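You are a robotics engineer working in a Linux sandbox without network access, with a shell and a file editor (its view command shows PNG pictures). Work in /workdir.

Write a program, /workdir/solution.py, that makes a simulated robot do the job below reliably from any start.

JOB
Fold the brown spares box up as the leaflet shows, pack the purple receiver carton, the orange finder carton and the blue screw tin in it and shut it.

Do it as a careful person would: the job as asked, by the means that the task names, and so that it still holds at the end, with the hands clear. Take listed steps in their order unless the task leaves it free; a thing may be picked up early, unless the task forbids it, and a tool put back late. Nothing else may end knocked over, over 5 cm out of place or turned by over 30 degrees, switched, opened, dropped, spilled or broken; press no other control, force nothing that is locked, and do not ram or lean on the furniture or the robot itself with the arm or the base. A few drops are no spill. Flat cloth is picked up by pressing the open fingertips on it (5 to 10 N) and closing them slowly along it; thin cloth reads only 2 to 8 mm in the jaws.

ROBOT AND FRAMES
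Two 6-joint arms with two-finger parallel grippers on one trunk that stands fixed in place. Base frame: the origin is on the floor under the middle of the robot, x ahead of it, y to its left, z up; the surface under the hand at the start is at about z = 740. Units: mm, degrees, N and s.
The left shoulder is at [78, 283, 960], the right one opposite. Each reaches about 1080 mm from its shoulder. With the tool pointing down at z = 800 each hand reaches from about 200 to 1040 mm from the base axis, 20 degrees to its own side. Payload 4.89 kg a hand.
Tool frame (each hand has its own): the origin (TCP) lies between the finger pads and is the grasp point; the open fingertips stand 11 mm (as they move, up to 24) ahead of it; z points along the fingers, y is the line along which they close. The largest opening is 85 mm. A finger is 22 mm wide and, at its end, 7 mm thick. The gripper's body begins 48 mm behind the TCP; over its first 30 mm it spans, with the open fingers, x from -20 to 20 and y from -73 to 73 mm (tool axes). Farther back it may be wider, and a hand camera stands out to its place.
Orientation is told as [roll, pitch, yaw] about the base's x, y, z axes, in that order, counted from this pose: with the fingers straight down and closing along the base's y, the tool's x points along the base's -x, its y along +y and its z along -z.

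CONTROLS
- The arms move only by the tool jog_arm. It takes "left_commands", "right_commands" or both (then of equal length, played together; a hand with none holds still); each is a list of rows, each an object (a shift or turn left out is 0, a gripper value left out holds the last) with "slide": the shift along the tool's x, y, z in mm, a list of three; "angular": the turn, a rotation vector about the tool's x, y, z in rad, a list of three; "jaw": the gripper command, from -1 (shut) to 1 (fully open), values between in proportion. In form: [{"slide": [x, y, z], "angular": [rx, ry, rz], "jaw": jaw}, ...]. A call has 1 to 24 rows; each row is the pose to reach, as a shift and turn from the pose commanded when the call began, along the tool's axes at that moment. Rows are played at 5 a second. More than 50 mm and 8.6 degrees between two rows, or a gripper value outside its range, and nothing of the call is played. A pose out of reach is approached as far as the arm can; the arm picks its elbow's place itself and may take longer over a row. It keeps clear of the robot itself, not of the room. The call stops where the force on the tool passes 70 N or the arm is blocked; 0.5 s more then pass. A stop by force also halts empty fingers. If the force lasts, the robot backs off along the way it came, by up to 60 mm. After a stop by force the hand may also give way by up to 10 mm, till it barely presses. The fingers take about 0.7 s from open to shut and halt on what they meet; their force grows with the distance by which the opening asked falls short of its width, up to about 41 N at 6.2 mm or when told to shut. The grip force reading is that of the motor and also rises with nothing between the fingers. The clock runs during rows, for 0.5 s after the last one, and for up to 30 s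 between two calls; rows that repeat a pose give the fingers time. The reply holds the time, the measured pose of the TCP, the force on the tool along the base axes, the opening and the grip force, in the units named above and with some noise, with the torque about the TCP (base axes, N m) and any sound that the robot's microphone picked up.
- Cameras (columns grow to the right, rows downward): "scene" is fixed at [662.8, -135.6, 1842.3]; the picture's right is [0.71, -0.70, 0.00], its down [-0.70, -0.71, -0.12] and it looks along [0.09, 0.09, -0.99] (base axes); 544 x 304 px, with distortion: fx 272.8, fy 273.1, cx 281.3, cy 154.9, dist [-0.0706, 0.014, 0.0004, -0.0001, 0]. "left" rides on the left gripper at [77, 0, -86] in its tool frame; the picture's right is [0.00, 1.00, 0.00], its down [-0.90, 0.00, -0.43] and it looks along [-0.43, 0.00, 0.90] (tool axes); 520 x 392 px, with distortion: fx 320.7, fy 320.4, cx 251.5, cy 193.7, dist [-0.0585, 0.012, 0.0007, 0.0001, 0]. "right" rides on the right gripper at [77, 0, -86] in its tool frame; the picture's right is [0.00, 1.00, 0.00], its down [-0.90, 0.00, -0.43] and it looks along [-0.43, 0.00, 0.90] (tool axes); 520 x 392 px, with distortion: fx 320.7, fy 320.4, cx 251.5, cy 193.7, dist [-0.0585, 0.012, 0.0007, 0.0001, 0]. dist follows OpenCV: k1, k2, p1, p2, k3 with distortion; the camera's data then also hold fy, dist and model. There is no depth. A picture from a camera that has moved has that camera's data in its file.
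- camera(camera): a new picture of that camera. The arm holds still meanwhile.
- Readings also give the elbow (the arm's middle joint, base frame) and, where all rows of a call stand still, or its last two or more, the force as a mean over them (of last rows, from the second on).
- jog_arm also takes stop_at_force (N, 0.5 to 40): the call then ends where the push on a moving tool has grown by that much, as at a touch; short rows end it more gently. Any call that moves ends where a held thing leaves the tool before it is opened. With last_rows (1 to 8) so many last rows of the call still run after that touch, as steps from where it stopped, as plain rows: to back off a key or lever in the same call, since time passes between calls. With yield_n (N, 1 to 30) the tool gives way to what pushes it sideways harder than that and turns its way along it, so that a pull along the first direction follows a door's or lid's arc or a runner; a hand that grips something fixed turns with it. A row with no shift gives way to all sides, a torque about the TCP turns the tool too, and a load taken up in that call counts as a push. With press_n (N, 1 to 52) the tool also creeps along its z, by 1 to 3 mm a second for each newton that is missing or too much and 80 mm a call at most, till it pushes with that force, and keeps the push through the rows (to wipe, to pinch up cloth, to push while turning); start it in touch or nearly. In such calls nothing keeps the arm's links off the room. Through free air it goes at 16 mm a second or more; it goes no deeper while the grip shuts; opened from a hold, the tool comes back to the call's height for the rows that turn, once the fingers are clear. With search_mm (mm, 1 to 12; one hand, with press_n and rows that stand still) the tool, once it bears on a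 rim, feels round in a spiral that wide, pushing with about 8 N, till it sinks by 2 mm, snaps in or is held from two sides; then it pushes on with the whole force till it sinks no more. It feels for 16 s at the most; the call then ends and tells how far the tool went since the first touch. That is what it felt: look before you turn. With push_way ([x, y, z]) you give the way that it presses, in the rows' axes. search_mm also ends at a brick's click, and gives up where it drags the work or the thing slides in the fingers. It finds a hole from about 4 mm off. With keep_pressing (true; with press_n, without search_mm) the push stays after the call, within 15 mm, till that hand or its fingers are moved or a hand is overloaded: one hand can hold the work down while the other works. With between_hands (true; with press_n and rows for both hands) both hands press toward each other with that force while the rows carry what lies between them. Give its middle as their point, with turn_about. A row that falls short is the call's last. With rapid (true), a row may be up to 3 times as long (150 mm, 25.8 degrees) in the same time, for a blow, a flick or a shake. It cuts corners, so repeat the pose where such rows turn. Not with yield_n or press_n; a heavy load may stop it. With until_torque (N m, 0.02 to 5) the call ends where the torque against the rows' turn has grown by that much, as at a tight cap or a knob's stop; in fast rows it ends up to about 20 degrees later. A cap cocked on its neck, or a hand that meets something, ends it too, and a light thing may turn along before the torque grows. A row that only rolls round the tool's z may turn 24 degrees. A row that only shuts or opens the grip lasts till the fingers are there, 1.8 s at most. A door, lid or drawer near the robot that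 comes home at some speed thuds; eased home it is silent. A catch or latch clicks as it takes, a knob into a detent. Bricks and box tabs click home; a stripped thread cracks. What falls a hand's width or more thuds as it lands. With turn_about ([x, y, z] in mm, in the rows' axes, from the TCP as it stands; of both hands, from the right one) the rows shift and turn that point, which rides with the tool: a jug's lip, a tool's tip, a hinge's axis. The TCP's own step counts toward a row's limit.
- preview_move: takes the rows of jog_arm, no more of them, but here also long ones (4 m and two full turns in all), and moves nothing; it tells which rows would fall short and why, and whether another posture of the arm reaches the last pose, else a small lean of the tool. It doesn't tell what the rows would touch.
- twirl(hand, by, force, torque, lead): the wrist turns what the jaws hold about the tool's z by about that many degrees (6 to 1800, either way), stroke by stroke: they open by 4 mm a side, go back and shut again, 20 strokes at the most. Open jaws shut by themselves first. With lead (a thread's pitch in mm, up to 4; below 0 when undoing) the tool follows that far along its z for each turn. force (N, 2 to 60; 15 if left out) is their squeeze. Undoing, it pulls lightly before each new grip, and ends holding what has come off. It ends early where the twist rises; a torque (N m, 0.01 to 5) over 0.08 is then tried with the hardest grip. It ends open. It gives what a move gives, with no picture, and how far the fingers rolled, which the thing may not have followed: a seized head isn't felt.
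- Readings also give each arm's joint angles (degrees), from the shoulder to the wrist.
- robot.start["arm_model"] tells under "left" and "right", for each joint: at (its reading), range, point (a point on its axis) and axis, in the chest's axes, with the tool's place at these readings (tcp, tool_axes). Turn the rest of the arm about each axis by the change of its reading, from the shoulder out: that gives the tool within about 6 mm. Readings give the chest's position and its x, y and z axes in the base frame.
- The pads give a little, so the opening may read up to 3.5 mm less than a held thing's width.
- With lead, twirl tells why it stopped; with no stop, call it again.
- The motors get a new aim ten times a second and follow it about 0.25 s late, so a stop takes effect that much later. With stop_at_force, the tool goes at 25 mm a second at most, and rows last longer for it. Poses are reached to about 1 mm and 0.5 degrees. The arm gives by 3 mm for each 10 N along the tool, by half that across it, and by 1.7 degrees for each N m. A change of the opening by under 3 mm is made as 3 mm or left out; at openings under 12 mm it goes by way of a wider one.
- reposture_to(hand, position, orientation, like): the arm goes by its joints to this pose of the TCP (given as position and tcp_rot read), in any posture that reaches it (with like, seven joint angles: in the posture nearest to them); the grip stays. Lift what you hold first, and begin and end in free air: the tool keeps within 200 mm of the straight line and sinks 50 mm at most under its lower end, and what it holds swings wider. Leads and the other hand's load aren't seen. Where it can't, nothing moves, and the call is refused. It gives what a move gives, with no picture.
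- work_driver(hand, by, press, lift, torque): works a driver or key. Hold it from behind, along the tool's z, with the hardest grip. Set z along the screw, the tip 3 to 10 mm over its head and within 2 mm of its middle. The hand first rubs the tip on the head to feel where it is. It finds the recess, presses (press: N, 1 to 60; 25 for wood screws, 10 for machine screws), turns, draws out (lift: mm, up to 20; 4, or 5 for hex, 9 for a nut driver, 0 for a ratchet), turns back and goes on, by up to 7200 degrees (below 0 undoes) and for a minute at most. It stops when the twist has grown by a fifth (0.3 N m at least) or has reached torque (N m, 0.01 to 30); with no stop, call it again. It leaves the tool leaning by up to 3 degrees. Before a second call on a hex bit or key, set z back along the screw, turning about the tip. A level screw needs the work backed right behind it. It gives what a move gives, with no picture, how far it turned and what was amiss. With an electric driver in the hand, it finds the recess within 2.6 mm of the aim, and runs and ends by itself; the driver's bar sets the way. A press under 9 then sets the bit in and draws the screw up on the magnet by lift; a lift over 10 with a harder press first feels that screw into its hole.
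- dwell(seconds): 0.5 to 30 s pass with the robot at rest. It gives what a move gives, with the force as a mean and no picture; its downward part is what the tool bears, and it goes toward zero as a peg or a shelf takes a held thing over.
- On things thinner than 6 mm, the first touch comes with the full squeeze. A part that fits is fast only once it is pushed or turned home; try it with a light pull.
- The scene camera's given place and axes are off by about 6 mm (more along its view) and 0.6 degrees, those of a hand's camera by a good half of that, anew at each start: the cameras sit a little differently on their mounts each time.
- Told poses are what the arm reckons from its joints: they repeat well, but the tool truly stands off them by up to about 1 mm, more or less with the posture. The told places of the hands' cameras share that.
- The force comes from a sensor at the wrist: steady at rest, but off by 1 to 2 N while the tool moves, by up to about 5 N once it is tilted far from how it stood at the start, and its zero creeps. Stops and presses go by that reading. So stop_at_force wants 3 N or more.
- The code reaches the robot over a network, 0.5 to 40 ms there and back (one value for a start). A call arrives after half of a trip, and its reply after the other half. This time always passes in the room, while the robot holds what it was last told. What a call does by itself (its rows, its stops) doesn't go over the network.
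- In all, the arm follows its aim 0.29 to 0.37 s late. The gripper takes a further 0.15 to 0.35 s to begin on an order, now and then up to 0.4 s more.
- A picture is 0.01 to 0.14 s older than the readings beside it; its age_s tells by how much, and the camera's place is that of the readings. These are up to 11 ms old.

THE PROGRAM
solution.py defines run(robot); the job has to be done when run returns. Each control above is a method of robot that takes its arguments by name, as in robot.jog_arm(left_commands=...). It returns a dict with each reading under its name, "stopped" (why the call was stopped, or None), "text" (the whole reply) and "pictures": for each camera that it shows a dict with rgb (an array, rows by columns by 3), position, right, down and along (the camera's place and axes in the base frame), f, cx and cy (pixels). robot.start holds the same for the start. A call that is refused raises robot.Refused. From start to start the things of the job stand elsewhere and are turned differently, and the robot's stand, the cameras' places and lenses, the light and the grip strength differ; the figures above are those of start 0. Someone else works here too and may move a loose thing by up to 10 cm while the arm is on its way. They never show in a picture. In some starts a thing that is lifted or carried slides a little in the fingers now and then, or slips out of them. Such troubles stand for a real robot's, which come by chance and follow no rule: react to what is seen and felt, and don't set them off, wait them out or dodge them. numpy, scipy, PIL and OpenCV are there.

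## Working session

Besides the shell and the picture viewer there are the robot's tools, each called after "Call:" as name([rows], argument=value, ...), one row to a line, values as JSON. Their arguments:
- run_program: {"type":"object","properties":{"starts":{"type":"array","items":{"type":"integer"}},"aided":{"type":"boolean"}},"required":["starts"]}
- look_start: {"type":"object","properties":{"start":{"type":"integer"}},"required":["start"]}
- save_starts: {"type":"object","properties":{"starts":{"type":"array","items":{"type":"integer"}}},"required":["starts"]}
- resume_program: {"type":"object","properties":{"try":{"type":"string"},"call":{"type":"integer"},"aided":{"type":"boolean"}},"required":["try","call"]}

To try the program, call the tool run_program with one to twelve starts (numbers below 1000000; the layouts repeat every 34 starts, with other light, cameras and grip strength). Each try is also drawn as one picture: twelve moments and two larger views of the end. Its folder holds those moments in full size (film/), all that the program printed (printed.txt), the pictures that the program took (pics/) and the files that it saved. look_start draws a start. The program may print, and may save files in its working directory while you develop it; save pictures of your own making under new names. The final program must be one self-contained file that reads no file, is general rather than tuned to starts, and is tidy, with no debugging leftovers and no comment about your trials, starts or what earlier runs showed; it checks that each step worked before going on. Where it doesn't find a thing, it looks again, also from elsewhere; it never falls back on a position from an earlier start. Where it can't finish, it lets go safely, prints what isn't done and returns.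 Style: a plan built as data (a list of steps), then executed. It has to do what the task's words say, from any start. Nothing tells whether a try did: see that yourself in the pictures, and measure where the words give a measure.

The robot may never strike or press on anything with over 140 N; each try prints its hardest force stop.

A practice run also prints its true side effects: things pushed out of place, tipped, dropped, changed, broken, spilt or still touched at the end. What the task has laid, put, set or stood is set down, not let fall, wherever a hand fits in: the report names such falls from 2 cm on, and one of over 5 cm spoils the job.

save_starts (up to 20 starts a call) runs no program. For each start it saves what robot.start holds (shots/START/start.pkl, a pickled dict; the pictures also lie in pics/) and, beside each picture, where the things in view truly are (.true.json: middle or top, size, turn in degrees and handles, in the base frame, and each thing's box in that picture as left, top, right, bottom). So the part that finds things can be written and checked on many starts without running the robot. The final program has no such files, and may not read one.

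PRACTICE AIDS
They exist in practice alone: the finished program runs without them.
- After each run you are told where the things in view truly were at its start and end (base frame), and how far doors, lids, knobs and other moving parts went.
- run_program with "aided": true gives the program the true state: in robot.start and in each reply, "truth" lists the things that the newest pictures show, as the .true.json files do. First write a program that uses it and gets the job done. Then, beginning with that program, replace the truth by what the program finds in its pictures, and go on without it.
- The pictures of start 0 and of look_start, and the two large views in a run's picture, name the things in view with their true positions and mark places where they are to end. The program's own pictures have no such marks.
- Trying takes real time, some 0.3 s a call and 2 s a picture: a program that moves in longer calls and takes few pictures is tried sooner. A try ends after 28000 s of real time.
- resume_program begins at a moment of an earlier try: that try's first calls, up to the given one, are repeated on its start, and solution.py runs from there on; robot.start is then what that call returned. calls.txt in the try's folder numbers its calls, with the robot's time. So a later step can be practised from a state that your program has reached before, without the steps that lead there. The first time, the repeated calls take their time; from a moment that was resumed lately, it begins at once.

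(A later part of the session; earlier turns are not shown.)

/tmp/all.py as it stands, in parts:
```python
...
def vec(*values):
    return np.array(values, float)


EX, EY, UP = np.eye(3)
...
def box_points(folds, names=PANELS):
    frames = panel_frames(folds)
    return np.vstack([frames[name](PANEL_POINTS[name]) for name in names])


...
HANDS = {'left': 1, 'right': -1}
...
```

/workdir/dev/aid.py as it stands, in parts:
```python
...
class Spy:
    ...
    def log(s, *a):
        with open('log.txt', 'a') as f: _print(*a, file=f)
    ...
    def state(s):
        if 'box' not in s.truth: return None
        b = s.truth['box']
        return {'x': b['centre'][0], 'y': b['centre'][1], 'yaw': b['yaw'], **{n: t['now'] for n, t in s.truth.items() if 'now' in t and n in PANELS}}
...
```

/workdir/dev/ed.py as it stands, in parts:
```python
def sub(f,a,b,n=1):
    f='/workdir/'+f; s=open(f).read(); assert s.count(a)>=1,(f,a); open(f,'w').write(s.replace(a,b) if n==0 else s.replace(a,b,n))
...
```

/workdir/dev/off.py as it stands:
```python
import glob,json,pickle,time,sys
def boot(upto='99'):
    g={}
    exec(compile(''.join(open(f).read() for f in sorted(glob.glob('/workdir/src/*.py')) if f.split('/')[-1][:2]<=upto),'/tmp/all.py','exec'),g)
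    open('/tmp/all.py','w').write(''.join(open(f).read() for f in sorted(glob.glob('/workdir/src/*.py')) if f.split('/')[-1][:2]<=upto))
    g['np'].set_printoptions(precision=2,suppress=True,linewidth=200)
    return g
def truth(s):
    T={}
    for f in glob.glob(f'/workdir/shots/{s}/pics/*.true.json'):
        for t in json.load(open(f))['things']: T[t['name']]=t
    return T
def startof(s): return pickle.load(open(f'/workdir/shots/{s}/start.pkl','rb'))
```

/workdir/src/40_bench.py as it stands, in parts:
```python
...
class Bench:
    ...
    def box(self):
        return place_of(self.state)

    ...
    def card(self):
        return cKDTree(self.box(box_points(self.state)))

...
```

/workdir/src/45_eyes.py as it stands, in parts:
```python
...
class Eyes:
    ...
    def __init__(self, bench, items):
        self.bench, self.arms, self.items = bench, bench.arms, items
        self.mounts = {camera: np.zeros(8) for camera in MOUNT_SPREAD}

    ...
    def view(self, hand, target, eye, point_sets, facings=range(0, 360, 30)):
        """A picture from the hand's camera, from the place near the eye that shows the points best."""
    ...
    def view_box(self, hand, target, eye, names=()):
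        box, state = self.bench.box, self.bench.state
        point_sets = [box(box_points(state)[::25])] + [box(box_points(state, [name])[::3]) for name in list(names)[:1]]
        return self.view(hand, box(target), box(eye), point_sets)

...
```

```bash
cd /workdir; sed -n 330,600p src/60_steps.py; cat src/70_plan.py
```

```text
            if 'click' in arms.reply['text']:
                break
        arms.lift_off(hand, 40)

    def worked(self, state):
        return state['front'] >= 80 and self.height < 53.5


class RaiseLid(Step):
    """Takes the lid by one of its wings and swings it up about the back wall's crease."""

    label = 'lift the lid off the table'
    outcome, scans = {'back': 22}, {'back': (0, 80), 'lid': (-10, 30)}
    target, eye = vec(0, 100, 0), vec(0, 60, 380)

    @staticmethod
    def way(variant):
        _, lean, by, s, facing = variant
        grip = Pose(vec(s * WING_X, 205, 14), leaning(facing * EY, EY, lean), 30)
        return [grip.shifted(-grip.axes[:, 2] * 70), grip] + [
            grip.opened(0).placed(panel_frames({'back': a})['back']) for a in np.linspace(0, by, 14)]

    def demand(self, bench, state):
        variants = [(cost, lean, by, s, facing) for cost, lean, by in ((0, 30, 70), (4, 25, 60), (6, 10, 60))
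                    for s in (1, -1) for facing in (1, -1)]
        flat = {**state, 'back': 0}
        return Demand(for_both({variant: self.way(variant) for variant in variants}),
                      holds_on(LID_SPOTS, flat, {**state, 'back': 70}))

    def perform(self, bench, eyes, hand, variant):
        way = self.way(variant)
        self.approach(bench, hand, way)
        self.follow(bench, hand, way[1:2], step=20)
        self.follow(bench, hand, way[2:3] * 4)
        self.follow(bench, hand, way[3:])
        bench.arms.wait(10)
        self.follow(bench, hand, way[-2:-8:-1])
        loose = way[-7].opened(30)
        self.follow(bench, hand, [loose] * 4)
        self.follow(bench, hand, [loose.shifted(-loose.axes[:, 2] * 70)])

    def worked(self, state):
        return state['back'] > 11


def behind_lid(state):
    """A shut fingertip's way from behind the raised lid up to where the back wall stands upright."""
    reach = FLAP_Y + CARD / 2 - WALL_Y
    back = box_points(state)[:, 1].max() + 12
    arc = [vec(0, WALL_Y + reach * cosd(a) + 1.5, reach * sind(a) - 30) for a in np.linspace(14, 90, 12)]
    arc = [point for point in arc if point[1] < back]
    start = vec(0, back, max(12, arc[0][2] - 15))
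    return [corner(point, EY) for point in [start + UP * 60, start] + arc]


class BackWall(Step):
    """Pushes the lid up from behind until the back wall stands against the ears."""

    label = 'stand the back wall up'
    outcome, scans = {'back': 45}, {'back': (0, 90), 'lid': (-10, 30)}
    target, eye = vec(0, 30, 0), vec(0, -10, 360)

    def demand(self, bench, state):
        return Demand(for_both({(0,): behind_lid(state)}), holds_on(LID_SPOTS, state, {**state, 'back': 90}))

    def perform(self, bench, eyes, hand, variant):
        way = behind_lid(bench.state)
        self.approach(bench, hand, way)
        self.follow(bench, hand, way[1:])
        bench.arms.wait(6)
        back = behind_lid({**bench.state, 'back': 30})
        self.follow(bench, hand, back[-2:0:-1] + back[:1])

    def worked(self, state):
        return state['back'] > 25


def on_lid(along, lid):
    return panel_frames({'back': 90, 'lid': lid})['lid'](vec(0, LID_Y + along, 0))


def on_flap(along, lid, flap):
    return panel_frames({'back': 90, 'lid': lid, 'flap': flap})['flap'](vec(0, FLAP_Y + along, 0))


class Shut(Step):
    """One hand pushes the lid over and then backs the box. The other tucks the flap in with its front fingertip
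    and pushes the lid down with the rear one."""

    label = 'shut the lid'
    outcome = {'back': 88, 'lid': 91, 'flap': 86, 'left wing': 90, 'right wing': 90}
    mishaps = [{'back': back, 'lid': lid, 'flap': 56} for back, lid in ((45, 10), (50, 40))]
    scans = {'lid': (0, 100), 'back': (20, 94)}
    target = vec(0, 0, 30)
    over = [corner(on_lid(121 - max(0, a - 20) * 0.16, a), EY, max(0, a - 20) * 0.44) for a in range(5, 71, 5)]
    backstop = corner(vec(0, WALL_Y + 1.5, 38), EY, 20)
    off_rim, aside = holding_pose(*RIM_HOLD).shifted(vec(0, -62, 17)), vec(0, -40, 25)

    @staticmethod
    def ajar(state):
        """Whether the flap already rests on the front wall."""
        return state['back'] + state['lid'] > 155

    def tuck(self, state, facing):
        stroke = [(71, min(state['flap'], 65), 0, 38, 34), (70, 70, 1, 38, 34), (70, 85, 2, 40, 38),
                  (70, 100, 3, 40, 42), (72, 104, 4, 40, 42), (75, 104, 4, 38, 42), (77.5, 102, 4, 36, 42)]
        if self.ajar(state):
            stroke = [(73, 88, -3, 40, 42), (73, 106, 4, 40, 42), (75, 106, 4, 38, 42), (77.5, 104, 4, 36, 42)]
        return [front_pad(facing, *(on_flap(22, lid, flap) + EY * push)[1:], lean, opening)
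                for lid, flap, push, lean, opening in stroke]

    def demand(self, bench, state):
        duets = {}
        for facing in SIGNS:
            tuck = self.tuck(state, facing)
            duets[0, facing] = [(self.backstop, pose) for pose in (tuck[0], tuck[-1], front_pad(facing, -75, 57, -8, 54))]
        if self.ajar(state):
            return Demand(for_both(dict.fromkeys(duets, [self.backstop.shifted(UP * 50), self.backstop])), duets=duets)
        for facing in SIGNS:
            first = self.tuck(state, facing)[0]
            duets[0, facing] += [(self.over[-1], pose) for pose in (self.off_rim, first.shifted(self.aside), first)]
        return Demand(for_both(dict.fromkeys(duets, behind_lid(state) + self.over[:10])),
                      {RIM_HOLD: holding_pose(*RIM_HOLD)}, 20, duets)

    def push_over(self, bench, hand, first):
        """Brings the lid down to where the other hand, which lets go of the rim meanwhile, takes the flap."""
        arms, helper = bench.arms, OTHER[hand]
        way = behind_lid(bench.state) + self.over[:10]
        self.approach(bench, hand, way)
        self.follow(bench, hand, way[1:])
        bench.holder = bench.hold_key = None
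        arms.lift_off(helper, 16)
        self.follow(bench, helper, [self.off_rim], step=25)
        self.follow(bench, hand, self.over[10:])
        arms.glide(helper, *arms.swing(helper, arms.aim[helper], first.shifted(self.aside).placed(bench.box)))
        self.follow(bench, helper, [first], step=15)
        self.follow(bench, hand, [self.over[-1].shifted(vec(0, 8, 20)), self.backstop.shifted(vec(0, 14, 50))])

    def perform(self, bench, eyes, hand, variant):
        arms, helper, facing = bench.arms, OTHER[hand], variant[1]
        tuck = self.tuck(bench.state, facing)
        if self.ajar(bench.state):
            self.approach(bench, helper, [tuck[0].shifted(self.aside), tuck[0]])
            self.follow(bench, helper, tuck[:1], step=15)
            bench.travel(hand, self.backstop.shifted(vec(0, 14, 50)).placed(bench.box), park=False)
        else:
            self.push_over(bench, hand, tuck[0])
        self.follow(bench, hand, [self.backstop.shifted(vec(0, 14, 0))])
        self.follow(bench, hand, [self.backstop], step=5)
        for pose in tuck[1:]:
            self.follow(bench, helper, [pose] * 2, step=5)
        y, z = on_flap(22, 77.5, 102)[1:] + (4, 0)
        jammed = arms.touch(helper, front_pad(facing, y, z, 12, 42).placed(bench.box), 9, 2)
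        if not jammed:
            self.follow(bench, helper, [front_pad(facing, y - 12, z - 2, 12, 54)] * 3)
            jammed = arms.touch(helper, front_pad(facing, -75, 57.5, -8, 54).placed(bench.box), 12, 2)
            arms.wait(12)
        up = arms.aim[helper].opened(54).shifted(bench.box.axes @ vec(0, -4, 50))
        arms.glide(helper, up, step=15)
        self.follow(bench, hand, [self.backstop.shifted(vec(0, 20, 0)), self.backstop.shifted(vec(0, 20, 70))], step=15)
        arms.wait(5)

    def check(self, bench, eyes, hand):
        near = np.sign(bench.box.local(bench.arms.shoulder[hand])[0])
        self.eye = vec(near * 170, -30, 330)
        return super().check(bench, eyes, hand)

    def worked(self, state):
        return state['back'] > 80 and state['back'] + state['lid'] > 174


class Pack(Step):
    """Takes a thing across its width and sets it down on the floor of the box."""

    def __init__(self, item, x, y, yaw):
        self.item, self.label = item, f'pack the {item.name}'
        self.seat = Frame(turn(UP, yaw), (x, y, CARD))

    def grip(self, variant, spare=22):
        lean, towards, facing = variant[0] * 2, variant[1], variant[2]
        return Pose(UP * (3 + FINGER_HALF_WIDTH * sind(lean)), leaning(facing * EX, towards * EX, lean),
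                    self.item.size[1] + spare)

    def pick(self, bench, hand, variant):
        """The best pose in which this hand can take the item in this variant, or None."""
        things, card, state, choices = bench.things(but=self.item), bench.card(), bench.items[self.item], []
        for turned, skew in itertools.product(*((range(0, 360, 30), [0]) if self.item.round else ((0, 180), (0, -15, 15)))):
            pose = self.grip(variant).placed(place_of({**state, 'yaw': state['yaw'] + turned + skew}))
            postures = bench.room_for(hand, [pose, pose.shifted(UP * 100)], things, margin=-4)
            if postures and hand_gap(pose, card) > CARD_GAP:
                reserve = min(posture.reserve for posture in postures)
                seat = bench.arms.posture(hand, self.grip(variant).placed(bench.box.then(self.seat)))
                if reserve > 10:
                    choices.append((min(reserve, 50) - abs(postures[0].spin - seat.spin) / 10 - 4 * abs(skew), pose))
        return max(choices, key=lambda choice: choice[0], default=(0, None))[1]

    def demand(self, bench, state):
        ways, card = {}, cKDTree(box_points(state))
        for variant in itertools.product((0, 12, 20), (1, -1), (1, -1)):
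            pose = self.grip(variant, 10).placed(self.seat)
            if hand_gap(pose, card) > -2 and hand_gap(pose.shifted(UP * 65), card) > CARD_GAP:
                ways.update({(hand, variant): [pose.shifted(UP * 65), pose] for hand in HANDS
                             if self.pick(bench, hand, variant)})
        return Demand(ways)

    def home_in(self, bench, eyes, hand, variant):
        """Hovers over the item until a picture shows it right under the hand."""
        item = self.item
        for _ in range(4):
            pick = self.pick(bench, hand, variant)
            if not pick:
                raise Trouble(f'the {item.name} is out of the {hand} hand\'s reach')
            bench.travel(hand, pick.shifted(UP * 100), [pick])
            picture, before = eyes.picture(hand), bench.items[item]
            place = eyes.find_item(item, picture, (before['x'], before['y']))
            if not place:
                raise Trouble(f'the {item.name} is not where it was')
            place['yaw'] = before['yaw'] + wrap(2 * (place['yaw'] - before['yaw'])) / 2
            fitted, match = item.body.fit([picture], place, reaches=(10, 5))
            bench.items[item] = fitted if match > 0.5 else place
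            if norm((place_of(before).origin - place_of(place).origin)) < 20:
                return self.pick(bench, hand, variant) or pick
        raise Trouble(f'the {item.name} does not stay put')

    def perform(self, bench, eyes, hand, variant):
        arms, item = bench.arms, self.item
        pick = self.home_in(bench, eyes, hand, variant)
        lay = bench.items.pop(item)
        try:
            bench.travel(hand, pick.shifted(UP * 28))
        finally:
            bench.items[item] = lay
        if arms.touch(hand, pick, 6, 5):
            raise Trouble(f'the fingers come down on the {item.name}')
        held = pick.opened(item.size[1] - 3)
        arms.glide(hand, *[held] * 5)
        if not arms.grips(hand):
            raise Trouble(f'the fingers do not find the {item.name}')
        arms.laden[hand] = True
        del bench.items[item]
        arms.glide(hand, held.shifted(UP * 35), step=15)
        seat = self.grip(variant, -3).placed(bench.box.then(self.seat))
        bench.travel(hand, seat.shifted(UP * 68), [seat])
        arms.glide(hand, seat.shifted(UP * 26), step=20)
        arms.touch(hand, seat.shifted(UP * -2.5), 4)
        arms.laden[hand] = False
        loose = arms.aim[hand].opened(item.size[1] + 9)
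        arms.glide(hand, *[loose] * 4)
        arms.glide(hand, loose.shifted(UP * 75), step=20)

    def check(self, bench, eyes, hand):
        """Looks into the box; if the item does not lie well within it, finds out where it is."""
        item, middle = self.item, vec(0, -10, 0)
        for rise in (320, 380):
            picture = eyes.view_box(hand, middle, middle + UP * rise, ['floor'])
            eyes.measure(picture, {})
            place = eyes.find_item(item, picture, bench.box.origin, 110)
            if place:
                rim = bench.box.local(place_of(place)(item.points))
                if abs(rim[:, 0]).max() < 74 and -60 < rim[:, 1].min() and rim[:, 1].max() < 68:
                    bench.items.pop(item, None)
                    return True
                bench.items[item] = place
                return False
        eyes.find_items([item])
        return False


# ---------------------------------------------------------------- the plan

ATTEMPTS = 4
PURPLE = Item('purple receiver carton', (62, 42, 18), hue=65)
ORANGE = Item('orange finder carton', (50, 36, 19), hue=-26, least=0.07)
TIN = Item('blue screw tin', (48, 48, 18), hue=116, round_=True)


def make_plan():
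    """The stages in their order; the steps within a stage may be taken in any order."""
    return [
        [side_wall(1), side_wall(-1)],
        [Ear(1, -1), Ear(1, 1), Ear(-1, 1), Ear(-1, -1)],
        [FrontWall()],
        [InnerWall()],
        [Tabs()],
        [lid_wing(1), lid_wing(-1), lid_flap()],
        [RaiseLid()],
        [BackWall()],
        [Pack(PURPLE, -35, -12, yaw=0)],
        [Pack(ORANGE, 39, -12, yaw=0)],
        [Pack(TIN, 0, 42, yaw=90)],
        [Shut()],
    ]


def move_box(bench, eyes, steps):
    """Slides the box to where the arms can do as many of the coming steps as possible."""
    arms, state, demands = bench.arms, dict(bench.state), []
    for step in steps:
        demands.append(step.demand(bench, state))
        state.update(step.outcome)
    walls = [s for s in (1, -1) if bench.state[NAMED_SIDE[s] + ' side'] > 75]
    grips = {(s, facing): Pose(vec(s * SIDE_X, 0, 22), leaning(facing * EY)) for s in walls for facing in (1, -1)}
    if not walls:
        grips = {(y, x): Pose(vec(0, y, CARD), leaning(level(x)), 60) for y in (60, 0, 130) for x in (0, 90, 180, 270)}
    choice = bench.better_place(demands, for_both(grips), vec(30, 30, 15), gap=12) or \
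        bench.better_place(demands, for_both(grips), vec(15, 15, 7.5), gap=7)
    if not choice:
        raise Trouble('there is no place on the table where the arms can go on with the box')
    hand, grip, way = choice
    path = [grip.placed(frame) for frame in way]
    start = path[0].opened(36) if walls else path[0]
    bench.let_go()
    bench.travel(hand, start.at_height(TABLE + HOVER), path)
    if walls:
        arms.glide(hand, start, step=15)
        arms.glide(hand, *path[:1] * 4)
        arms.glide(hand, *path, step=14)
        arms.glide(hand, *[path[-1].opened(30)] * 4)
        arms.glide(hand, path[-1].opened(30).at_height(TABLE + HOVER))
    else:
        arms.glide(hand, start.shifted(UP * 6))
        arms.touch(hand, start.shifted(UP * -6))
        arms.press(hand, 15)
        arms.press(hand, 15, [pose.at_height(arms.aim[hand].tip[2]) for pose in path], step=12)
        arms.lift_off(hand, HOVER)
    bench.state.update(x=way[-1].origin[0], y=way[-1].origin[1], yaw=way[-1].yaw)
    eyes.look(hand)


def choose(bench, eyes, stage, later):
    """The step of this stage that the arms can do best, with its option; the box is moved if there is none."""
    for _ in range(3):
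        demands = {step: step.demand(bench, bench.state) for step in stage}
        options = {step: bench.cast(demand) for step, demand in demands.items()}
        possible = [step for step in stage if options[step]]
        if possible:
            step = max(possible, key=lambda step: options[step][0])
            return step, demands[step], options[step]
        move_box(bench, eyes, stage + later)
    raise Trouble('the arms cannot get at the box')


def attempt(bench, eyes, step, demand, option):
    """Does a step once, and tells whether it worked."""
    _, hand, variant, key = option
    try:
        if key is None:
            bench.let_go()
        elif (bench.holder, bench.hold_key) != (OTHER[hand], key):
            planned = dict(bench.state)
            bench.hold(OTHER[hand], key, demand.holds[key].placed(bench.box), demand.force)
            eyes.look(hand, step.target)
            if apart(bench.state, planned) > 12:
                bench.let_go()
                return False
        step.perform(bench, eyes, hand, variant)
    except Trouble as trouble:
        print(f'{step.label}: {trouble}')
        bench.free_hands()
    return step.check(bench, eyes, hand)


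def execute(bench, eyes, plan):
    """Works through the plan and strikes out each step once it is seen to be done."""
    failures = collections.Counter()
    while plan:
        step, demand, option = choose(bench, eyes, plan[0], sum(plan[1:], []))
        if attempt(bench, eyes, step, demand, option):
            print(f'done: {step.label}')
            plan[0].remove(step)
            if not plan[0]:
                plan.pop(0)
        else:
            failures[step] += 1
            if failures[step] == ATTEMPTS:
                raise Trouble(f'cannot {step.label}')


def run(robot):
    bench, plan = Bench(robot), make_plan()
    eyes = Eyes(bench, [PURPLE, ORANGE, TIN])
    try:
        eyes.survey()
        execute(bench, eyes, plan)
        print('The box is folded, packed and shut.')
    except (Trouble, robot.Refused) as trouble:
        print(f'Stopped: {trouble}. Not done: ' + '; '.join(step.label for stage in plan for step in stage))
    with contextlib.suppress(Trouble, robot.Refused):
        bench.free_hands()
```

```bash
cd /workdir; cat dev/mock.py dev/mk.sh dev/aid.py dev/mockall.sh dev/tr.sh
```

```text
import sys; sys.path.insert(0,'/workdir/dev')
from off import *
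import traceback
import os; SEED=int(os.environ.get('SEED',0))
G=boot(); globals().update(G)
class MockArms(Arms):
    rows=0; calls=0
    def measured(s,hand): return s.aim[hand] if hasattr(s,'aim') and hand in s.aim else Arms.measured(s,hand)
    def force(s,hand): return vec(0,0,0)
    def grips(s,hand): return True
    def play(s,hand,poses,**o):
        for p in poses:
            q=s.posture(hand,p); ot=s.posture(OTHER[hand])
            if q.reserve<0 or abs(q.spin)>169.5: s.bad.add('reach %s %s %s'%(s.tag,hand,'far' if q.reserve<0 else 'spin')+' line %d'%[f for f in __import__('inspect').stack(0)[1:] if f.function not in ('glide','follow','play')][0].lineno)
            g=q.gap_to(ot.centres,ot.radii)
            if g<5:
                import inspect
                fr=[f for f in inspect.stack(0)[1:] if f.function not in ('glide','follow','play')][0]
                D=cdist(q.centres,ot.centres)-q.radii[:,None]-ot.radii; i,j=np.unravel_index(D.argmin(),D.shape)
                k='%s/%s:%d'%(s.tag,fr.function,fr.lineno); s.near[k]=min(s.near.get(k,(99,)),(round(g),int(i),int(j)))
        s.rows+=len(poses)+4*math.ceil(len(poses)/24); s.calls+=1; s.aim[hand]=poses[-1]; return True
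    def touch(s,hand,goal,force=4,step=4):
        if force==6: s.aim[hand]=goal; return False
        s.aim[hand]=Pose((s.aim[hand].tip+goal.tip)/2,goal.axes,goal.opening); s.rows+=10; return True
    def wait(s,t): s.rows+=5*t
def go(n,verbose=False,hook=None):
    class R: Refused=KeyError
    r=R(); r.start=startof(n); T=truth(n); G['Arms']=MockArms
    b=Bench(r); a=b.arms; a.bad=set(); a.near={}; a.tag='survey'; e=Eyes(b,[PURPLE,ORANGE,TIN]); t0=time.time(); log=[]
    P=Picture('scene',r.start['pictures']['scene'],np.zeros(6),[a.posture(h) for h in HANDS])
    e.find_box(P); tb=T['brown spares box']
    # shift the camera so that the blank is where it truly is
    true=place_of(dict(x=tb['centre'][0],y=tb['centre'][1],yaw=tb['yaw'])); seen=b.box
    P.frame=true.then(Frame(seen.axes.T,-seen.axes.T@seen.origin)).then(P.frame); b.state.update(x=tb['centre'][0],y=tb['centre'][1],yaw=tb['yaw'])
    e.picture=lambda cam:(setattr(a,'pics',getattr(a,'pics',0)+1),None)[1]
    next(e.overviews()); e.find_leaflet(P); e.chart(P)
    for it in e.items:
        t=T.get(it.name) or dict(centre=(880,-300),yaw=0); b.items[it]=dict(x=t['centre'][0],y=t['centre'][1],yaw=t['yaw'])
    for st in b.items.values(): e.clutter=e.clutter[np.linalg.norm(e.clutter-place_of(st).origin,axis=1)>60]
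    b.fixtures['clutter']=np.vstack([e.clutter+UP*z for z in (5,30,55)])
    if SEED:
        rng=np.random.default_rng(SEED*100+n)
        L=b.fixtures['leaflet']; c=L.mean(0); b.fixtures['leaflet']=(L-c)@turn(UP,rng.normal()*1.5).T+c+vec(*rng.normal(size=2)*6,0)
        for st in b.items.values(): st['x']+=rng.normal()*4; st['y']+=rng.normal()*4
        b.table=b.table+np.outer(rng.normal(size=1).repeat(len(b.table))*5,[0,0,1])
        def look(*a,_l=e.look,**k):
            _l(*a,**k)
            for key,sd in (('x',1.5),('y',1.5),('yaw',0.5)): b.state[key]+=rng.normal()*sd
        e.look=look
    if hook: return hook(b,e,P,r)
    e.measure=lambda p,s,g=None:True
    e.find_item=lambda it,p,near=None,span=0: dict(b.items[it]) if it in b.items else dict(x=b.box.origin[0],y=b.box.origin[1],yaw=0)
    for it in e.items: it.body.fit=lambda ps,st,**k:(st,1)
    Lift.prise=lambda s,b,h,f:(setattr(a,'rows',a.rows+60),a.aim.__setitem__(h,s.at(f,s.reach+10,30).placed(b.box)),vec(0,0,0))[2]
    plan=make_plan()
    mb,at=MB,AT
    def move(b,e,steps):
        a.tag='move'; o=dict(b.state); t=time.time(); mb(b,e,steps); log.append('MOVE(%.0f,%.0f,%.0f;%.0fs)'%(*(b.state[k]-o[k] for k in ('x','y')),wrap(b.state['yaw']-o['yaw']),time.time()-t))
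    def att(b,e,step,d,o):
        a.tag=getattr(step,'name',type(step).__name__); ok=at(b,e,step,d,o); log.append(''.join(w[0] for w in a.tag.split()).lower()+(o[1][0].upper())+('' if ok else '!')+(str(o[2])+str(o[3]) if verbose else '')); return ok
    G['move_box'],G['attempt']=move,att
    G['print']=lambda *x:None if x[0].startswith(('done','grip','lift ')) or x[0]=='lift' else log.append('<'+x[0]+'>')
    try:
        for hand in HANDS:
            for y,spin in ((-30,-70),(60,0),(150,70)): e.view_box(hand,vec(0,60,0),vec(0,y,350),spin=spin)
        execute(b,e,plan); res='OK'
    except Trouble as t:
        res='FAIL '+str(t)
        if verbose: traceback.print_exc(limit=-6); G['B']=b
    print(n,'(%d %d %d)'%(*tb['centre'][:2],tb['yaw']),res,'sim%.0f cpu%.0f pics%d'%(a.rows/5,time.time()-t0,a.pics),' '.join(log),a.bad or '',a.near or '',flush=True)
MB,AT=move_box,attempt
if __name__=='__main__':
    for n in sys.argv[1:]: go(int(n.rstrip('v')),n.endswith('v'))
#!/bin/bash
# usage: dev/mk.sh [python statements...]   (RESUME=runs/NNN/state_X.pkl in the environment)
cd /workdir; cat src/*.py dev/aid.py > solution.py
for a in "$@"; do if [ -f "$a" ]; then cat "$a" >> solution.py; else echo "$a" >> solution.py; fi; done
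if [ -n "$RESUME" ]; then python -c "
import base64,zlib,sys
print('RESUME =', repr(base64.b64encode(zlib.compress(open('$RESUME','rb').read())).decode()))" >> solution.py; fi
python -m py_compile solution.py && wc -l solution.py


# ---- development only
import base64, pickle, time, zlib
np.set_printoptions(precision=1, suppress=True, linewidth=200)
SHORT = {'front wall': 'front', 'wall top': 'top', 'inner wall': 'inner', 'back wall': 'back', 'lid flap': 'flap',
         'right lid wing': 'right wing', 'left lid wing': 'left wing', '': 'box'}
OVERRIDE, RESUME, STOP_AFTER, CALL0, TRACE_ANGLES = False, None, None, 0, True
def brief(n): return ''.join(w[0] for w in n.split()) if ' ' in n else n
class Spy:
    def __init__(s, robot):
        s._r = robot; s.shown = {}; s.bench = None; s.truth = {}; s.t = 0; s.start = robot.start; s.calls = CALL0; s.note(robot.start); s.dumps = []
    def note(s, r):
        s.t = r.get('time', s.t)
        for t in r.get('truth', []):
            n = t['name'].replace('brown spares box', '').strip()
            s.truth[SHORT.get(n, n)] = dict(t, time=s.t)
        odd = [l for l in r.get('text', '').split('\n') if l and not l.startswith(('time', 'left_', 'right_', 'chest', 'left joints', 'right joints'))]
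        odd = [l[:110] for l in odd if "stops so far" not in l and 'pics/' not in l and 'as much as was asked' not in l and not l.startswith('stopped: the push on the tool grew')]
        if odd and 'time' in r and r is not s.start: s.log('   ! [%d]' % s.calls, odd[:3])
    def log(s, *a):
        with open('log.txt', 'a') as f: _print(*a, file=f)
    def __getattr__(s, name):
        f = getattr(s._r, name)
        if not callable(f) or isinstance(f, type): return f
        def call(**kw):
            r = f(**kw); s.calls += 1; s.note(r); s.last = r; s.trace(name, kw, r); return r
        return call
    def trace(s, name, kw, r):
        if 'left_position' not in r or s.bench is None: return
        b = s.bench; box = b.box; old = b.arms.reply; b.arms.reply = r; parts = []
        for h in HANDS:
            if h + '_commands' in kw or name == 'dwell' or h == b.holder:
                parts.append('%s%s tip%s F%s op%.1f/%.0f' % (h[0].upper(), len(kw.get(h + '_commands', ())), box.local(b.arms.measured(h).tip), b.arms.force(h) @ box.axes, r[h + '_opening'], r[h + '_grasp_force']))
        b.arms.reply = old
        with open('trace.txt', 'a') as f: _print(s.calls, '%.0fs' % s.t, *parts, *(k[:5] + '=%s' % v for k, v in kw.items() if 'commands' not in k and k != 'push_way'), 'STOP' if r.get('stopped') else '', s.angles() if 'truth' in r and TRACE_ANGLES else '', file=f)
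    def state(s):
        if 'box' not in s.truth: return None
        b = s.truth['box']
        return {'x': b['centre'][0], 'y': b['centre'][1], 'yaw': b['yaw'], **{n: t['now'] for n, t in s.truth.items() if 'now' in t and n in PANELS}}
    def angles(s):
        now = {n: round(a) for n, a in (s.state() or {}).items() if n in PANELS}; old = s.shown; s.shown = now
        return ' '.join(brief(n) + '=%.0f' % a for n, a in sorted(now.items()) if abs(a - old.get(n, 0)) > 0.6)
    def all_angles(s):
        return ' '.join(brief(n) + '=%.0f' % a for n, a in sorted((s.state() or {}).items()) if n in PANELS and abs(a) > 0.6)

_picture, _measure, _choose, _attempt, _move_box, _calibrate, _find_item, _print = Eyes.picture, Eyes.measure, choose, attempt, move_box, Eyes.calibrate, Eyes.find_item, print
SPY = None
def print(*a):
    if not str(a[0]).startswith('done'): SPY.log(*a)
def picture(self, camera):
    p = _picture(self, camera); s = self.arms.robot
    data = dict(s.last['pictures'][camera]); data['rgb'] = cv2.imencode('.png', np.uint8(data['rgb'])[..., ::-1])[1]
    p.dump = dict(n=len(s.dumps), call=s.calls, camera=camera, data=data, mount=self.mounts[camera].copy(), truth=s.state(),
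                  poses={h: (q.tip, q.axes, q.opening) for h in HANDS for q in [self.arms.measured(h)]}, shoulder=self.arms.shoulder,
                  things={n: t for n, t in s.truth.items() if n not in PANELS}, state=dict(self.bench.state), uses=[])
    s.dumps.append(p.dump); return p
def errors(state, true, names):
    d = place_of(true).local(place_of(state).origin)
    return 'd=(%.1f %.1f %.1f)' % (d[0], d[1], wrap(state['yaw'] - true['yaw'])) + ''.join(' %s %.0f/%.0f' % (brief(n), state[n], true[n]) for n in PANELS if n in true and (n in names or abs(state[n] - true[n]) > 6))
def measure(self, p, scans, guesses=({},)):
    s = self.arms.robot; before = dict(self.bench.state); t = time.process_time(); ok = _measure(self, p, scans, guesses); true = s.state(); st = self.bench.state
    p.dump['uses'].append(('measure', before, scans, ok, dict(st), guesses))
    if true:
        bad = not ok or apart(st, true) > 6 or any(abs(st[n] - true[n]) > 12 for n in scans if n in true)
        s.log('  see#%d %s' % (p.dump['n'], p.camera[0]), 'ok' if ok else 'NO', errors(st, true, scans), '%.1fs' % (time.process_time() - t), 'BAD' if bad else '')
        if OVERRIDE and bad and len(self.bench.fixtures) > 1:
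            st.update({k: v for k, v in true.items() if k in scans or k not in PANELS}); return True
    return ok
def calibrate(self, overview):
    ok = _calibrate(self, overview); s = self.arms.robot
    s.log('calibrated', ok, *(c[0] + str(np.round(m * (10, 10, 10, 1, 1, 1, 10, 10)).astype(int)) for c, m in self.mounts.items()), '%.0fs' % time.process_time(), errors(self.bench.state, s.state(), ()) if s.state() else ''); return ok
def find_item(self, item, p, near=None, span=130):
    place = _find_item(self, item, p, near, span); s = self.arms.robot; t = s.truth.get(item.name)
    p.dump['uses'].append(('item', item.name, near, span, place))
    s.log('  item#%d' % p.dump['n'], item.name[:6], place and '%.0f %.0f %.0f' % (place['x'], place['y'], place['yaw']), t and 'true %s %.0f tilt %s' % (np.array(t['centre']), t['yaw'], t.get('tilt')))
    return place
def choose(bench, eyes, stage, later):
    s = bench.arms.robot
    saved = dict(state=bench.state, items={i.name: v for i, v in bench.items.items()}, fixtures={k: np.float16(v) for k, v in bench.fixtures.items()}, table=bench.table,
                 holder=bench.holder, hold_key=bench.hold_key, mounts=eyes.mounts, labels=[x.label for x in stage + later], call=s.calls,
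                 aim={h: (q.tip, q.axes, q.opening) for h, q in bench.arms.aim.items()})
    pickle.dump(saved, open('state_%d.pkl' % s.calls, 'wb'))
    if STOP_AFTER and not any(STOP_AFTER in x.label for x in stage + later): raise Trouble('enough')
    return _choose(bench, eyes, stage, later)
def attempt(bench, eyes, step, demand, option):
    s = bench.arms.robot; s.log('[%d %.0fs] %s' % (s.calls, s.t, step.label), option[1:])
    ok = _attempt(bench, eyes, step, demand, option); s.log('  ->', ok, ' '.join(brief(n) + '=%.0f' % (s.state() or {}).get(n, 0) for n in {**step.outcome, **step.scans})); return ok
def move_box(bench, eyes, steps):
    s = bench.arms.robot; o = dict(bench.state); s.log('[%d %.0fs] move' % (s.calls, s.t)); _move_box(bench, eyes, steps)
    s.log('  moved', *('%.0f' % (bench.state[k] - o[k]) for k in ('x', 'y', 'yaw')))
Eyes.picture, Eyes.measure, Eyes.calibrate, Eyes.find_item = picture, measure, calibrate, find_item
_init = Bench.__init__
def init(self, robot): _init(self, robot); robot.bench = self
Bench.__init__ = init
_run, _survey, _make_plan = run, Eyes.survey, make_plan
def run(robot):
    global SPY, make_plan, CALL0
    if RESUME:
        saved = pickle.loads(zlib.decompress(base64.b64decode(RESUME))); CALL0 = saved['call']
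        make_plan = lambda: [st for st in ([x for x in stage if x.label in saved['labels']] for stage in _make_plan()) if st]
        def survey(self):
            b = self.bench; b.state.update(saved['state']); b.table, b.holder, b.hold_key = saved['table'], saved['holder'], saved['hold_key']
            b.fixtures = {k: np.float64(v) for k, v in saved['fixtures'].items()}; self.mounts = {c: np.r_[m, 0, 0][:8] for c, m in saved['mounts'].items()}
            b.items = {i: saved['items'][i.name] for i in self.items if i.name in saved['items']}
            b.arms.aim = {h: Pose(*q) for h, q in saved['aim'].items()}
        Eyes.survey = survey
    SPY = Spy(robot)
    try: _run(SPY)
    except Exception:
        import traceback; print(traceback.format_exc()[-1500:])
    finally:
        pickle.dump(SPY.dumps, open('dumps.pkl', 'wb')); print('end: %d calls %.0fs cpu %.0fs' % (SPY.calls, SPY.t, time.process_time()), SPY.all_angles())
#!/bin/bash
cd /workdir; export OMP_NUM_THREADS=1 OPENBLAS_NUM_THREADS=1
python dev/mock.py $(seq 0 2 33) > /tmp/m0.txt 2>&1 & python dev/mock.py $(seq 1 2 33) > /tmp/m1.txt 2>&1; wait
sort -n /tmp/m0.txt /tmp/m1.txt > /tmp/mock.txt
#!/bin/bash
# usage: dev/tr.sh RUN FROM TO  (trace without the resting hand)
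R=$(ls -d /workdir/runs/$1* | tail -1); awk -v a=$2 -v b=$3 '$1>=a && $1<=b' $R/trace.txt | sed -E '/[LR][1-9]/s/[LR]0 tip\[[^]]*\] F\[[^]]*\] op[^ ]* //; s/ +/ /g; s/\[ /[/g' | cut -c1-150
```

```bash
cd /workdir; cat dev/ed.py; cat > /tmp/e.py <<'EOF'
from ed import *
sub('dev/mock.py', """        for hand in HANDS:
            for y,spin in ((-30,-70),(60,0),(150,70)): e.view_box(hand,vec(0,60,0),vec(0,y,350),spin=spin)
""", """        for height,y,hands in ((400,60,HANDS),(200,110,reversed(HANDS))):
            for hand,facing in itertools.product(hands,(0,180)):
                tg=b.box(vec(0,y,0)); card=b.box(box_points({})[::25])
                try: e.view(hand,tg,tg+UP*height,[card[cdist(card,[tg])[:,0]<height]],b.state['yaw']+facing+vec(0,-30,30))
                except Trouble as t: log.append('<cal %s %d %d>'%(hand,height,facing))
""")
sub('dev/mock.py', "np.zeros(6)", "np.zeros(8)")
EOF
PYTHONPATH=dev python /tmp/e.py; time dev/mockall.sh; cut -c1-330 /tmp/mock.txt
```

```text
def sub(f,a,b,n=1):
    f='/workdir/'+f; s=open(f).read(); assert s.count(a)>=1,(f,a); open(f,'w').write(s.replace(a,b) if n==0 else s.replace(a,b,n))
def between(f,a,b,new):
    f='/workdir/'+f; s=open(f).read(); i=s.index(a); j=s.index(b,i) if b else len(s); open(f,'w').write(s[:i]+new+s[j:])
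0 (829 79 136) OK sim751 cpu40 pics43 rsL MOVE(-90,0,75;28s) lsL lfeL rbeR rfeL lbeL fL iL tL rwR fR MOVE(0,0,-30;1s) lwR rR bR pL pL pR sR  
1 (782 115 171) OK sim740 cpu31 pics43 rsL MOVE(-30,0,45;19s) lsL lbeL lfeL rbeR rfeR fL iL tL rwR MOVE(-30,0,-30;1s) fR lwR rR bR pL pL pR sR  
2 (595 -55 -85) OK sim724 cpu13 pics42 lsL rsR rfeR lfeL rbeR lbeL fL iL tL lwL rwR MOVE(-30,30,15;1s) fL rL bL pR pL pR sL  
3 (786 7 -161) OK sim744 cpu14 pics42 rsR MOVE(-60,30,-15;3s) lsL lfeL rbeR rfeL lbeR fL iL tL fR rwL lwR rR bR pL pL pR sR  
4 (795 51 158) OK sim707 cpu21 pics42 rsL MOVE(-60,-150,45;11s) lsR lbeR rbeR lfeL rfeL fL iL tL fR rwR lwR rR bR pL pL pR sR  
5 (767 51 127) FAIL there is no place on the table where the arms can go on with the box sim303 cpu10 pics22 rsL lsR rfeL lbeR rbeL MOVE(-30,-30,-15;3s) lfeR  
6 (716 19 -77) OK sim772 cpu20 pics44 rsR MOVE(-90,-30,15;5s) lsL lbeL lfeL rfeR rbeR fR iR tR fL rwR MOVE(0,0,-45;1s) lwL rR bR pR pL pR sR  
7 (814 160 161) OK sim736 cpu20 pics42 rsL MOVE(-90,-120,30;9s) lsL lfeL rbeR rfeL lbeR fL iL tL fR rwR lwR rR bR pL pL pR sR  
8 (829 34 6) OK sim754 cpu13 pics43 lsR MOVE(-90,-120,-30;2s) rsR rbeR rfeR lbeL lfeR fR iR tR fL lwL MOVE(0,30,15;1s) rwL rL bL pL pL pR sL  
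9 (808 69 -164) OK sim756 cpu16 pics43 rsR MOVE(-60,30,15;5s) lsL lfeL rbeR rfeL lbeL fL iL tL rwR fR MOVE(0,0,-30;1s) lwR rR bR pL pL pR sR  
10 (643 32 -62) OK sim700 cpu13 pics42 lsL rsR rfeR rbeR lfeL lbeL fR iR tR fL MOVE(-30,-30,0;1s) lwL rwR rL bL pL pL pR sL  
11 (631 -30 -76) OK sim764 cpu13 pics43 lsL rsR rbeR lbeL lfeL rfeR fR iR tR rwR MOVE(-60,0,-30;1s) fR lwL rR bR pL pR pR sR  
12 (817 -22 149) OK sim731 cpu15 pics42 rsL MOVE(-90,30,45;5s) lsL lfeL rbeR rfeL lbeR fL iL tL fR rwR lwR rR bR pL pL pR sR  
13 (798 60 158) OK sim764 cpu15 pics44 rsL MOVE(0,-30,-30;3s) lsR lbeR rfeL rbeL MOVE(-60,-30,60;3s) lfeL fL iL tL fR rwR lwR rR bR pL pL pR sR  
14 (750 70 92) OK sim791 cpu23 pics45 lsR MOVE(0,-60,0;5s) rsL rbeL rfeL lbeR lfeR MOVE(-90,60,30;6s) fL iL tL fR rwL MOVE(0,30,0;1s) lwL rL bR pR pR pL sR  
15 (825 254 -167) OK sim774 cpu18 pics42 <cal right 400 0> MOVE(-60,-90,-45;8s) rsL lsL lfeL rfeL rbeR lbeR fL iL tL lwR MOVE(0,0,30;1s) fR rwL rR bR pL pL pR sR  
16 (816 126 177) OK sim777 cpu13 pics43 rsL MOVE(-90,-30,0;3s) lsL lfeL rfeL rbeR lbeR fL iL tL fR lwR MOVE(0,0,15;1s) rwR rR bR pL pL pR sR  
17 (567 -7 -96) OK sim701 cpu11 pics42 rsR lsL lbeL lfeL rbeR rfeR fL iL tL lwL rwR MOVE(0,0,-15;1s) fR rR bR pR pR pR sR  
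18 (785 82 179) OK sim747 cpu13 pics43 rsR MOVE(-60,0,0;3s) lsL lfeL rfeL rbeR lbeR fL iL tL fR lwR MOVE(30,0,0;1s) rwL rR bR pL pL pR sR  
19 (778 56 178) OK sim769 cpu14 pics43 rsR MOVE(-60,0,0;4s) lsL lfeL rfeL rbeR lbeR fL iL tL fR lwR MOVE(30,0,15;1s) rwR rR bR pL pL pR sR  
20 (756 31 22) OK sim722 cpu11 pics42 lsR rsL rbeL lfeR lbeL MOVE(-30,-60,-30;1s) rfeR fR iR tR fL lwR rwL rL bL pL pL pR sL  
21 (584 44 -111) OK sim758 cpu14 pics43 rsR lsR lbeR rfeR rbeR MOVE(30,-60,30;3s) lfeL fL iL tL lwL rwR MOVE(-30,0,-30;1s) fR rR bR pR pR pR sR  
22 (769 36 -161) OK sim750 cpu25 pics43 rsR MOVE(-30,30,15;16s) lsL lbeL lfeL rbeR rfeL fL iL tL rwR fR MOVE(0,0,-30;1s) lwR rR bR pL pL pR sR  
23 (782 -72 177) OK sim729 cpu15 pics42 rsL MOVE(-60,90,15;6s) lsL lfeL rbeR rfeL lbeR fL iL tL fR rwR lwR rR bR pL pL pR sR  
24 (786 -93 8) OK sim786 cpu20 pics44 lsR MOVE(-60,-30,-15;3s) rsR lbeL rfeR lfeR MOVE(0,60,0;7s) rbeL fR iR tR fL lwL rwL rL bL pL pL pR sL  
25 (829 86 177) OK sim742 cpu12 pics43 rsR MOVE(-90,30,30;3s) lsL lbeL lfeL rbeR rfeL fL iL tL rwR fR MOVE(0,60,-30;1s) lwR rR bR pL pL pL sR  
26 (799 124 175) OK sim755 cpu19 pics43 rsR MOVE(-60,-60,45;10s) lsL lbeL lfeL rbeR rfeL fL iL tL rwR MOVE(0,-30,-30;1s) fR lwR rR bR pL pL pR sR  
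27 (794 98 -165) OK sim772 cpu12 pics44 rsR MOVE(-60,60,15;2s) lsL lbeL lfeL rbeR rfeL fL iL tL rwR fR MOVE(0,30,-45;1s) lwR rL bR pL pL pL sR  
28 (620 -1 -83) OK sim692 cpu13 pics42 rsR MOVE(-90,-30,-30;2s) lsR lbeR rbeR rfeR lfeL fL iL tL fR lwL rwR rR bR pR pR pR sR  
29 (633 -54 -124) OK sim738 cpu14 pics43 lsL rsR rfeR lbeL rbeR MOVE(60,-30,45;3s) lfeL fL iL tL lwL rwR MOVE(-150,60,0;2s) fL rL bL pL pL pR sL  
30 (736 30 117) OK sim823 cpu20 pics47 lsR MOVE(-30,-60,-30;2s) rsL rfeL rbeL lfeR lbeR MOVE(-60,60,30;1s) fL MOVE(30,0,15;4s) iL tL rwL MOVE(-60,30,105;2s) fR lwL rR bR pR pR pL sR  
31 (825 -47 172) OK sim760 cpu14 pics41 <cal left 400 0> rsL MOVE(-90,90,15;5s) lsL lfeL rbeR rfeL lbeR fL iL tL fR rwL lwR rR bR pL pL pR sR  
32 (784 19 8) OK sim755 cpu14 pics43 lsR MOVE(-60,0,0;5s) rsL rbeL lfeR lbeL rfeR fR iR tR fL rwL MOVE(0,0,-15;1s) lwL rL bL pL pL pR sL  
33 (622 -78 -120) OK sim721 cpu12 pics43 rsR lsL lbeL lfeL rbeR rfeR fL iL tL fR lwR MOVE(0,60,15;1s) rwR rR bR pR pL pR sR  
real	5m5.609s
user	9m16.420s
sys	0m0.913s
```

```bash
cd /workdir; cat dev/plot.py | head -40; python dev/mock.py 5v 2>&1 | tail -20 | cut -c1-600
```

```text
# top view of what the planner knows when it fails
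import sys; sys.path.insert(0,'/workdir/dev')
import mock; from mock import *
def draw(b):
    im=np.full((800,800,3),255,np.uint8)
    P=lambda p:(int(400-p[1]*0.55),int(790-p[0]*0.55))
    g=on_grid((650,0),80,10.,0).reshape(-1,3)
    for p in g[b.inside_table(g)>0]: cv2.circle(im,P(p),3,(225,225,225),-1)
    for n,pts in b.fixtures.items():
        for p in pts[::3]: cv2.circle(im,P(p),1,(0,0,200) if n=='clutter' else (0,150,0),-1)
    for it,st in b.items.items():
        for p in place_of(st)(it.points): cv2.circle(im,P(p),1,(200,0,200),-1)
    for p in b.box(box_points(b.state)): cv2.circle(im,P(p),1,(30,90,150),-1)
    for s in b.arms.shoulder.values(): cv2.circle(im,P(s),8,(0,0,0),-1)
    return im
if __name__=='__main__':
    ims=[]
    for n in sys.argv[1:]:
        go(int(n),True); im=draw(G['B']); cv2.putText(im,n,(10,30),0,1,(0,0,0),2); ims.append(im[40:,:]if 0 else im)
    while len(ims)%3: ims.append(np.full_like(im,255))
    cv2.imwrite('/tmp/m.png',cv2.resize(np.vstack([np.hstack(ims[i:i+3]) for i in range(0,len(ims),3)]),None,fx=.66,fy=.66,interpolation=cv2.INTER_AREA))
Traceback (most recent call last):
  File "/workdir/dev/mock.py", line 69, in go
    execute(b,e,plan); res='OK'
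    ~~~~~~~^^^^^^^^^^
  File "/tmp/all.py", line 1831, in execute
    step, demand, option = choose(bench, eyes, plan[0], sum(plan[1:], []))
                           ~~~~~~^^^^^^^^^^^^^^^^^^^^^^^^^^^^^^^^^^^^^^^^^
  File "/tmp/all.py", line 1803, in choose
    move_box(bench, eyes, stage + later)
    ~~~~~~~~^^^^^^^^^^^^^^^^^^^^^^^^^^^^
  File "/workdir/dev/mock.py", line 58, in move
    a.tag='move'; o=dict(b.state); t=time.time(); mb(b,e,steps); log.append('MOVE(%.0f,%.0f,%.0f;%.0fs)'%(*(b.state[k]-o[k] for k in ('x','y')),wrap(b.state['yaw']-o['yaw']),time.time()-t))
                                                  ~~^^^^^^^^^^^
  File "/tmp/all.py", line 1772, in move_box
    raise Trouble('there is no place on the table where the arms can go on with the box')
Trouble: there is no place on the table where the arms can go on with the box
5 (767 51 127) FAIL there is no place on the table where the arms can go on with the box sim303 cpu8 pics22 rsL(0, 1)((-55, 40, 3.0), 42, 150, 1) lsR(0, 1)((35, 40, 3.0), 30, 30, 1) rfeL(0, 0)((-35, 40, 3.0), 30, 150, 1) lbeR(0, 180)((55, -40, 3.0), 15, 0, 1) rbeL(0, 0)((-35, -40, 3.0), 30, 150, -1) MOVE(-30,-30,-15;2s) lfeR(0, 180)((55, 40, 3.0), 15, 0, 1)  
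```

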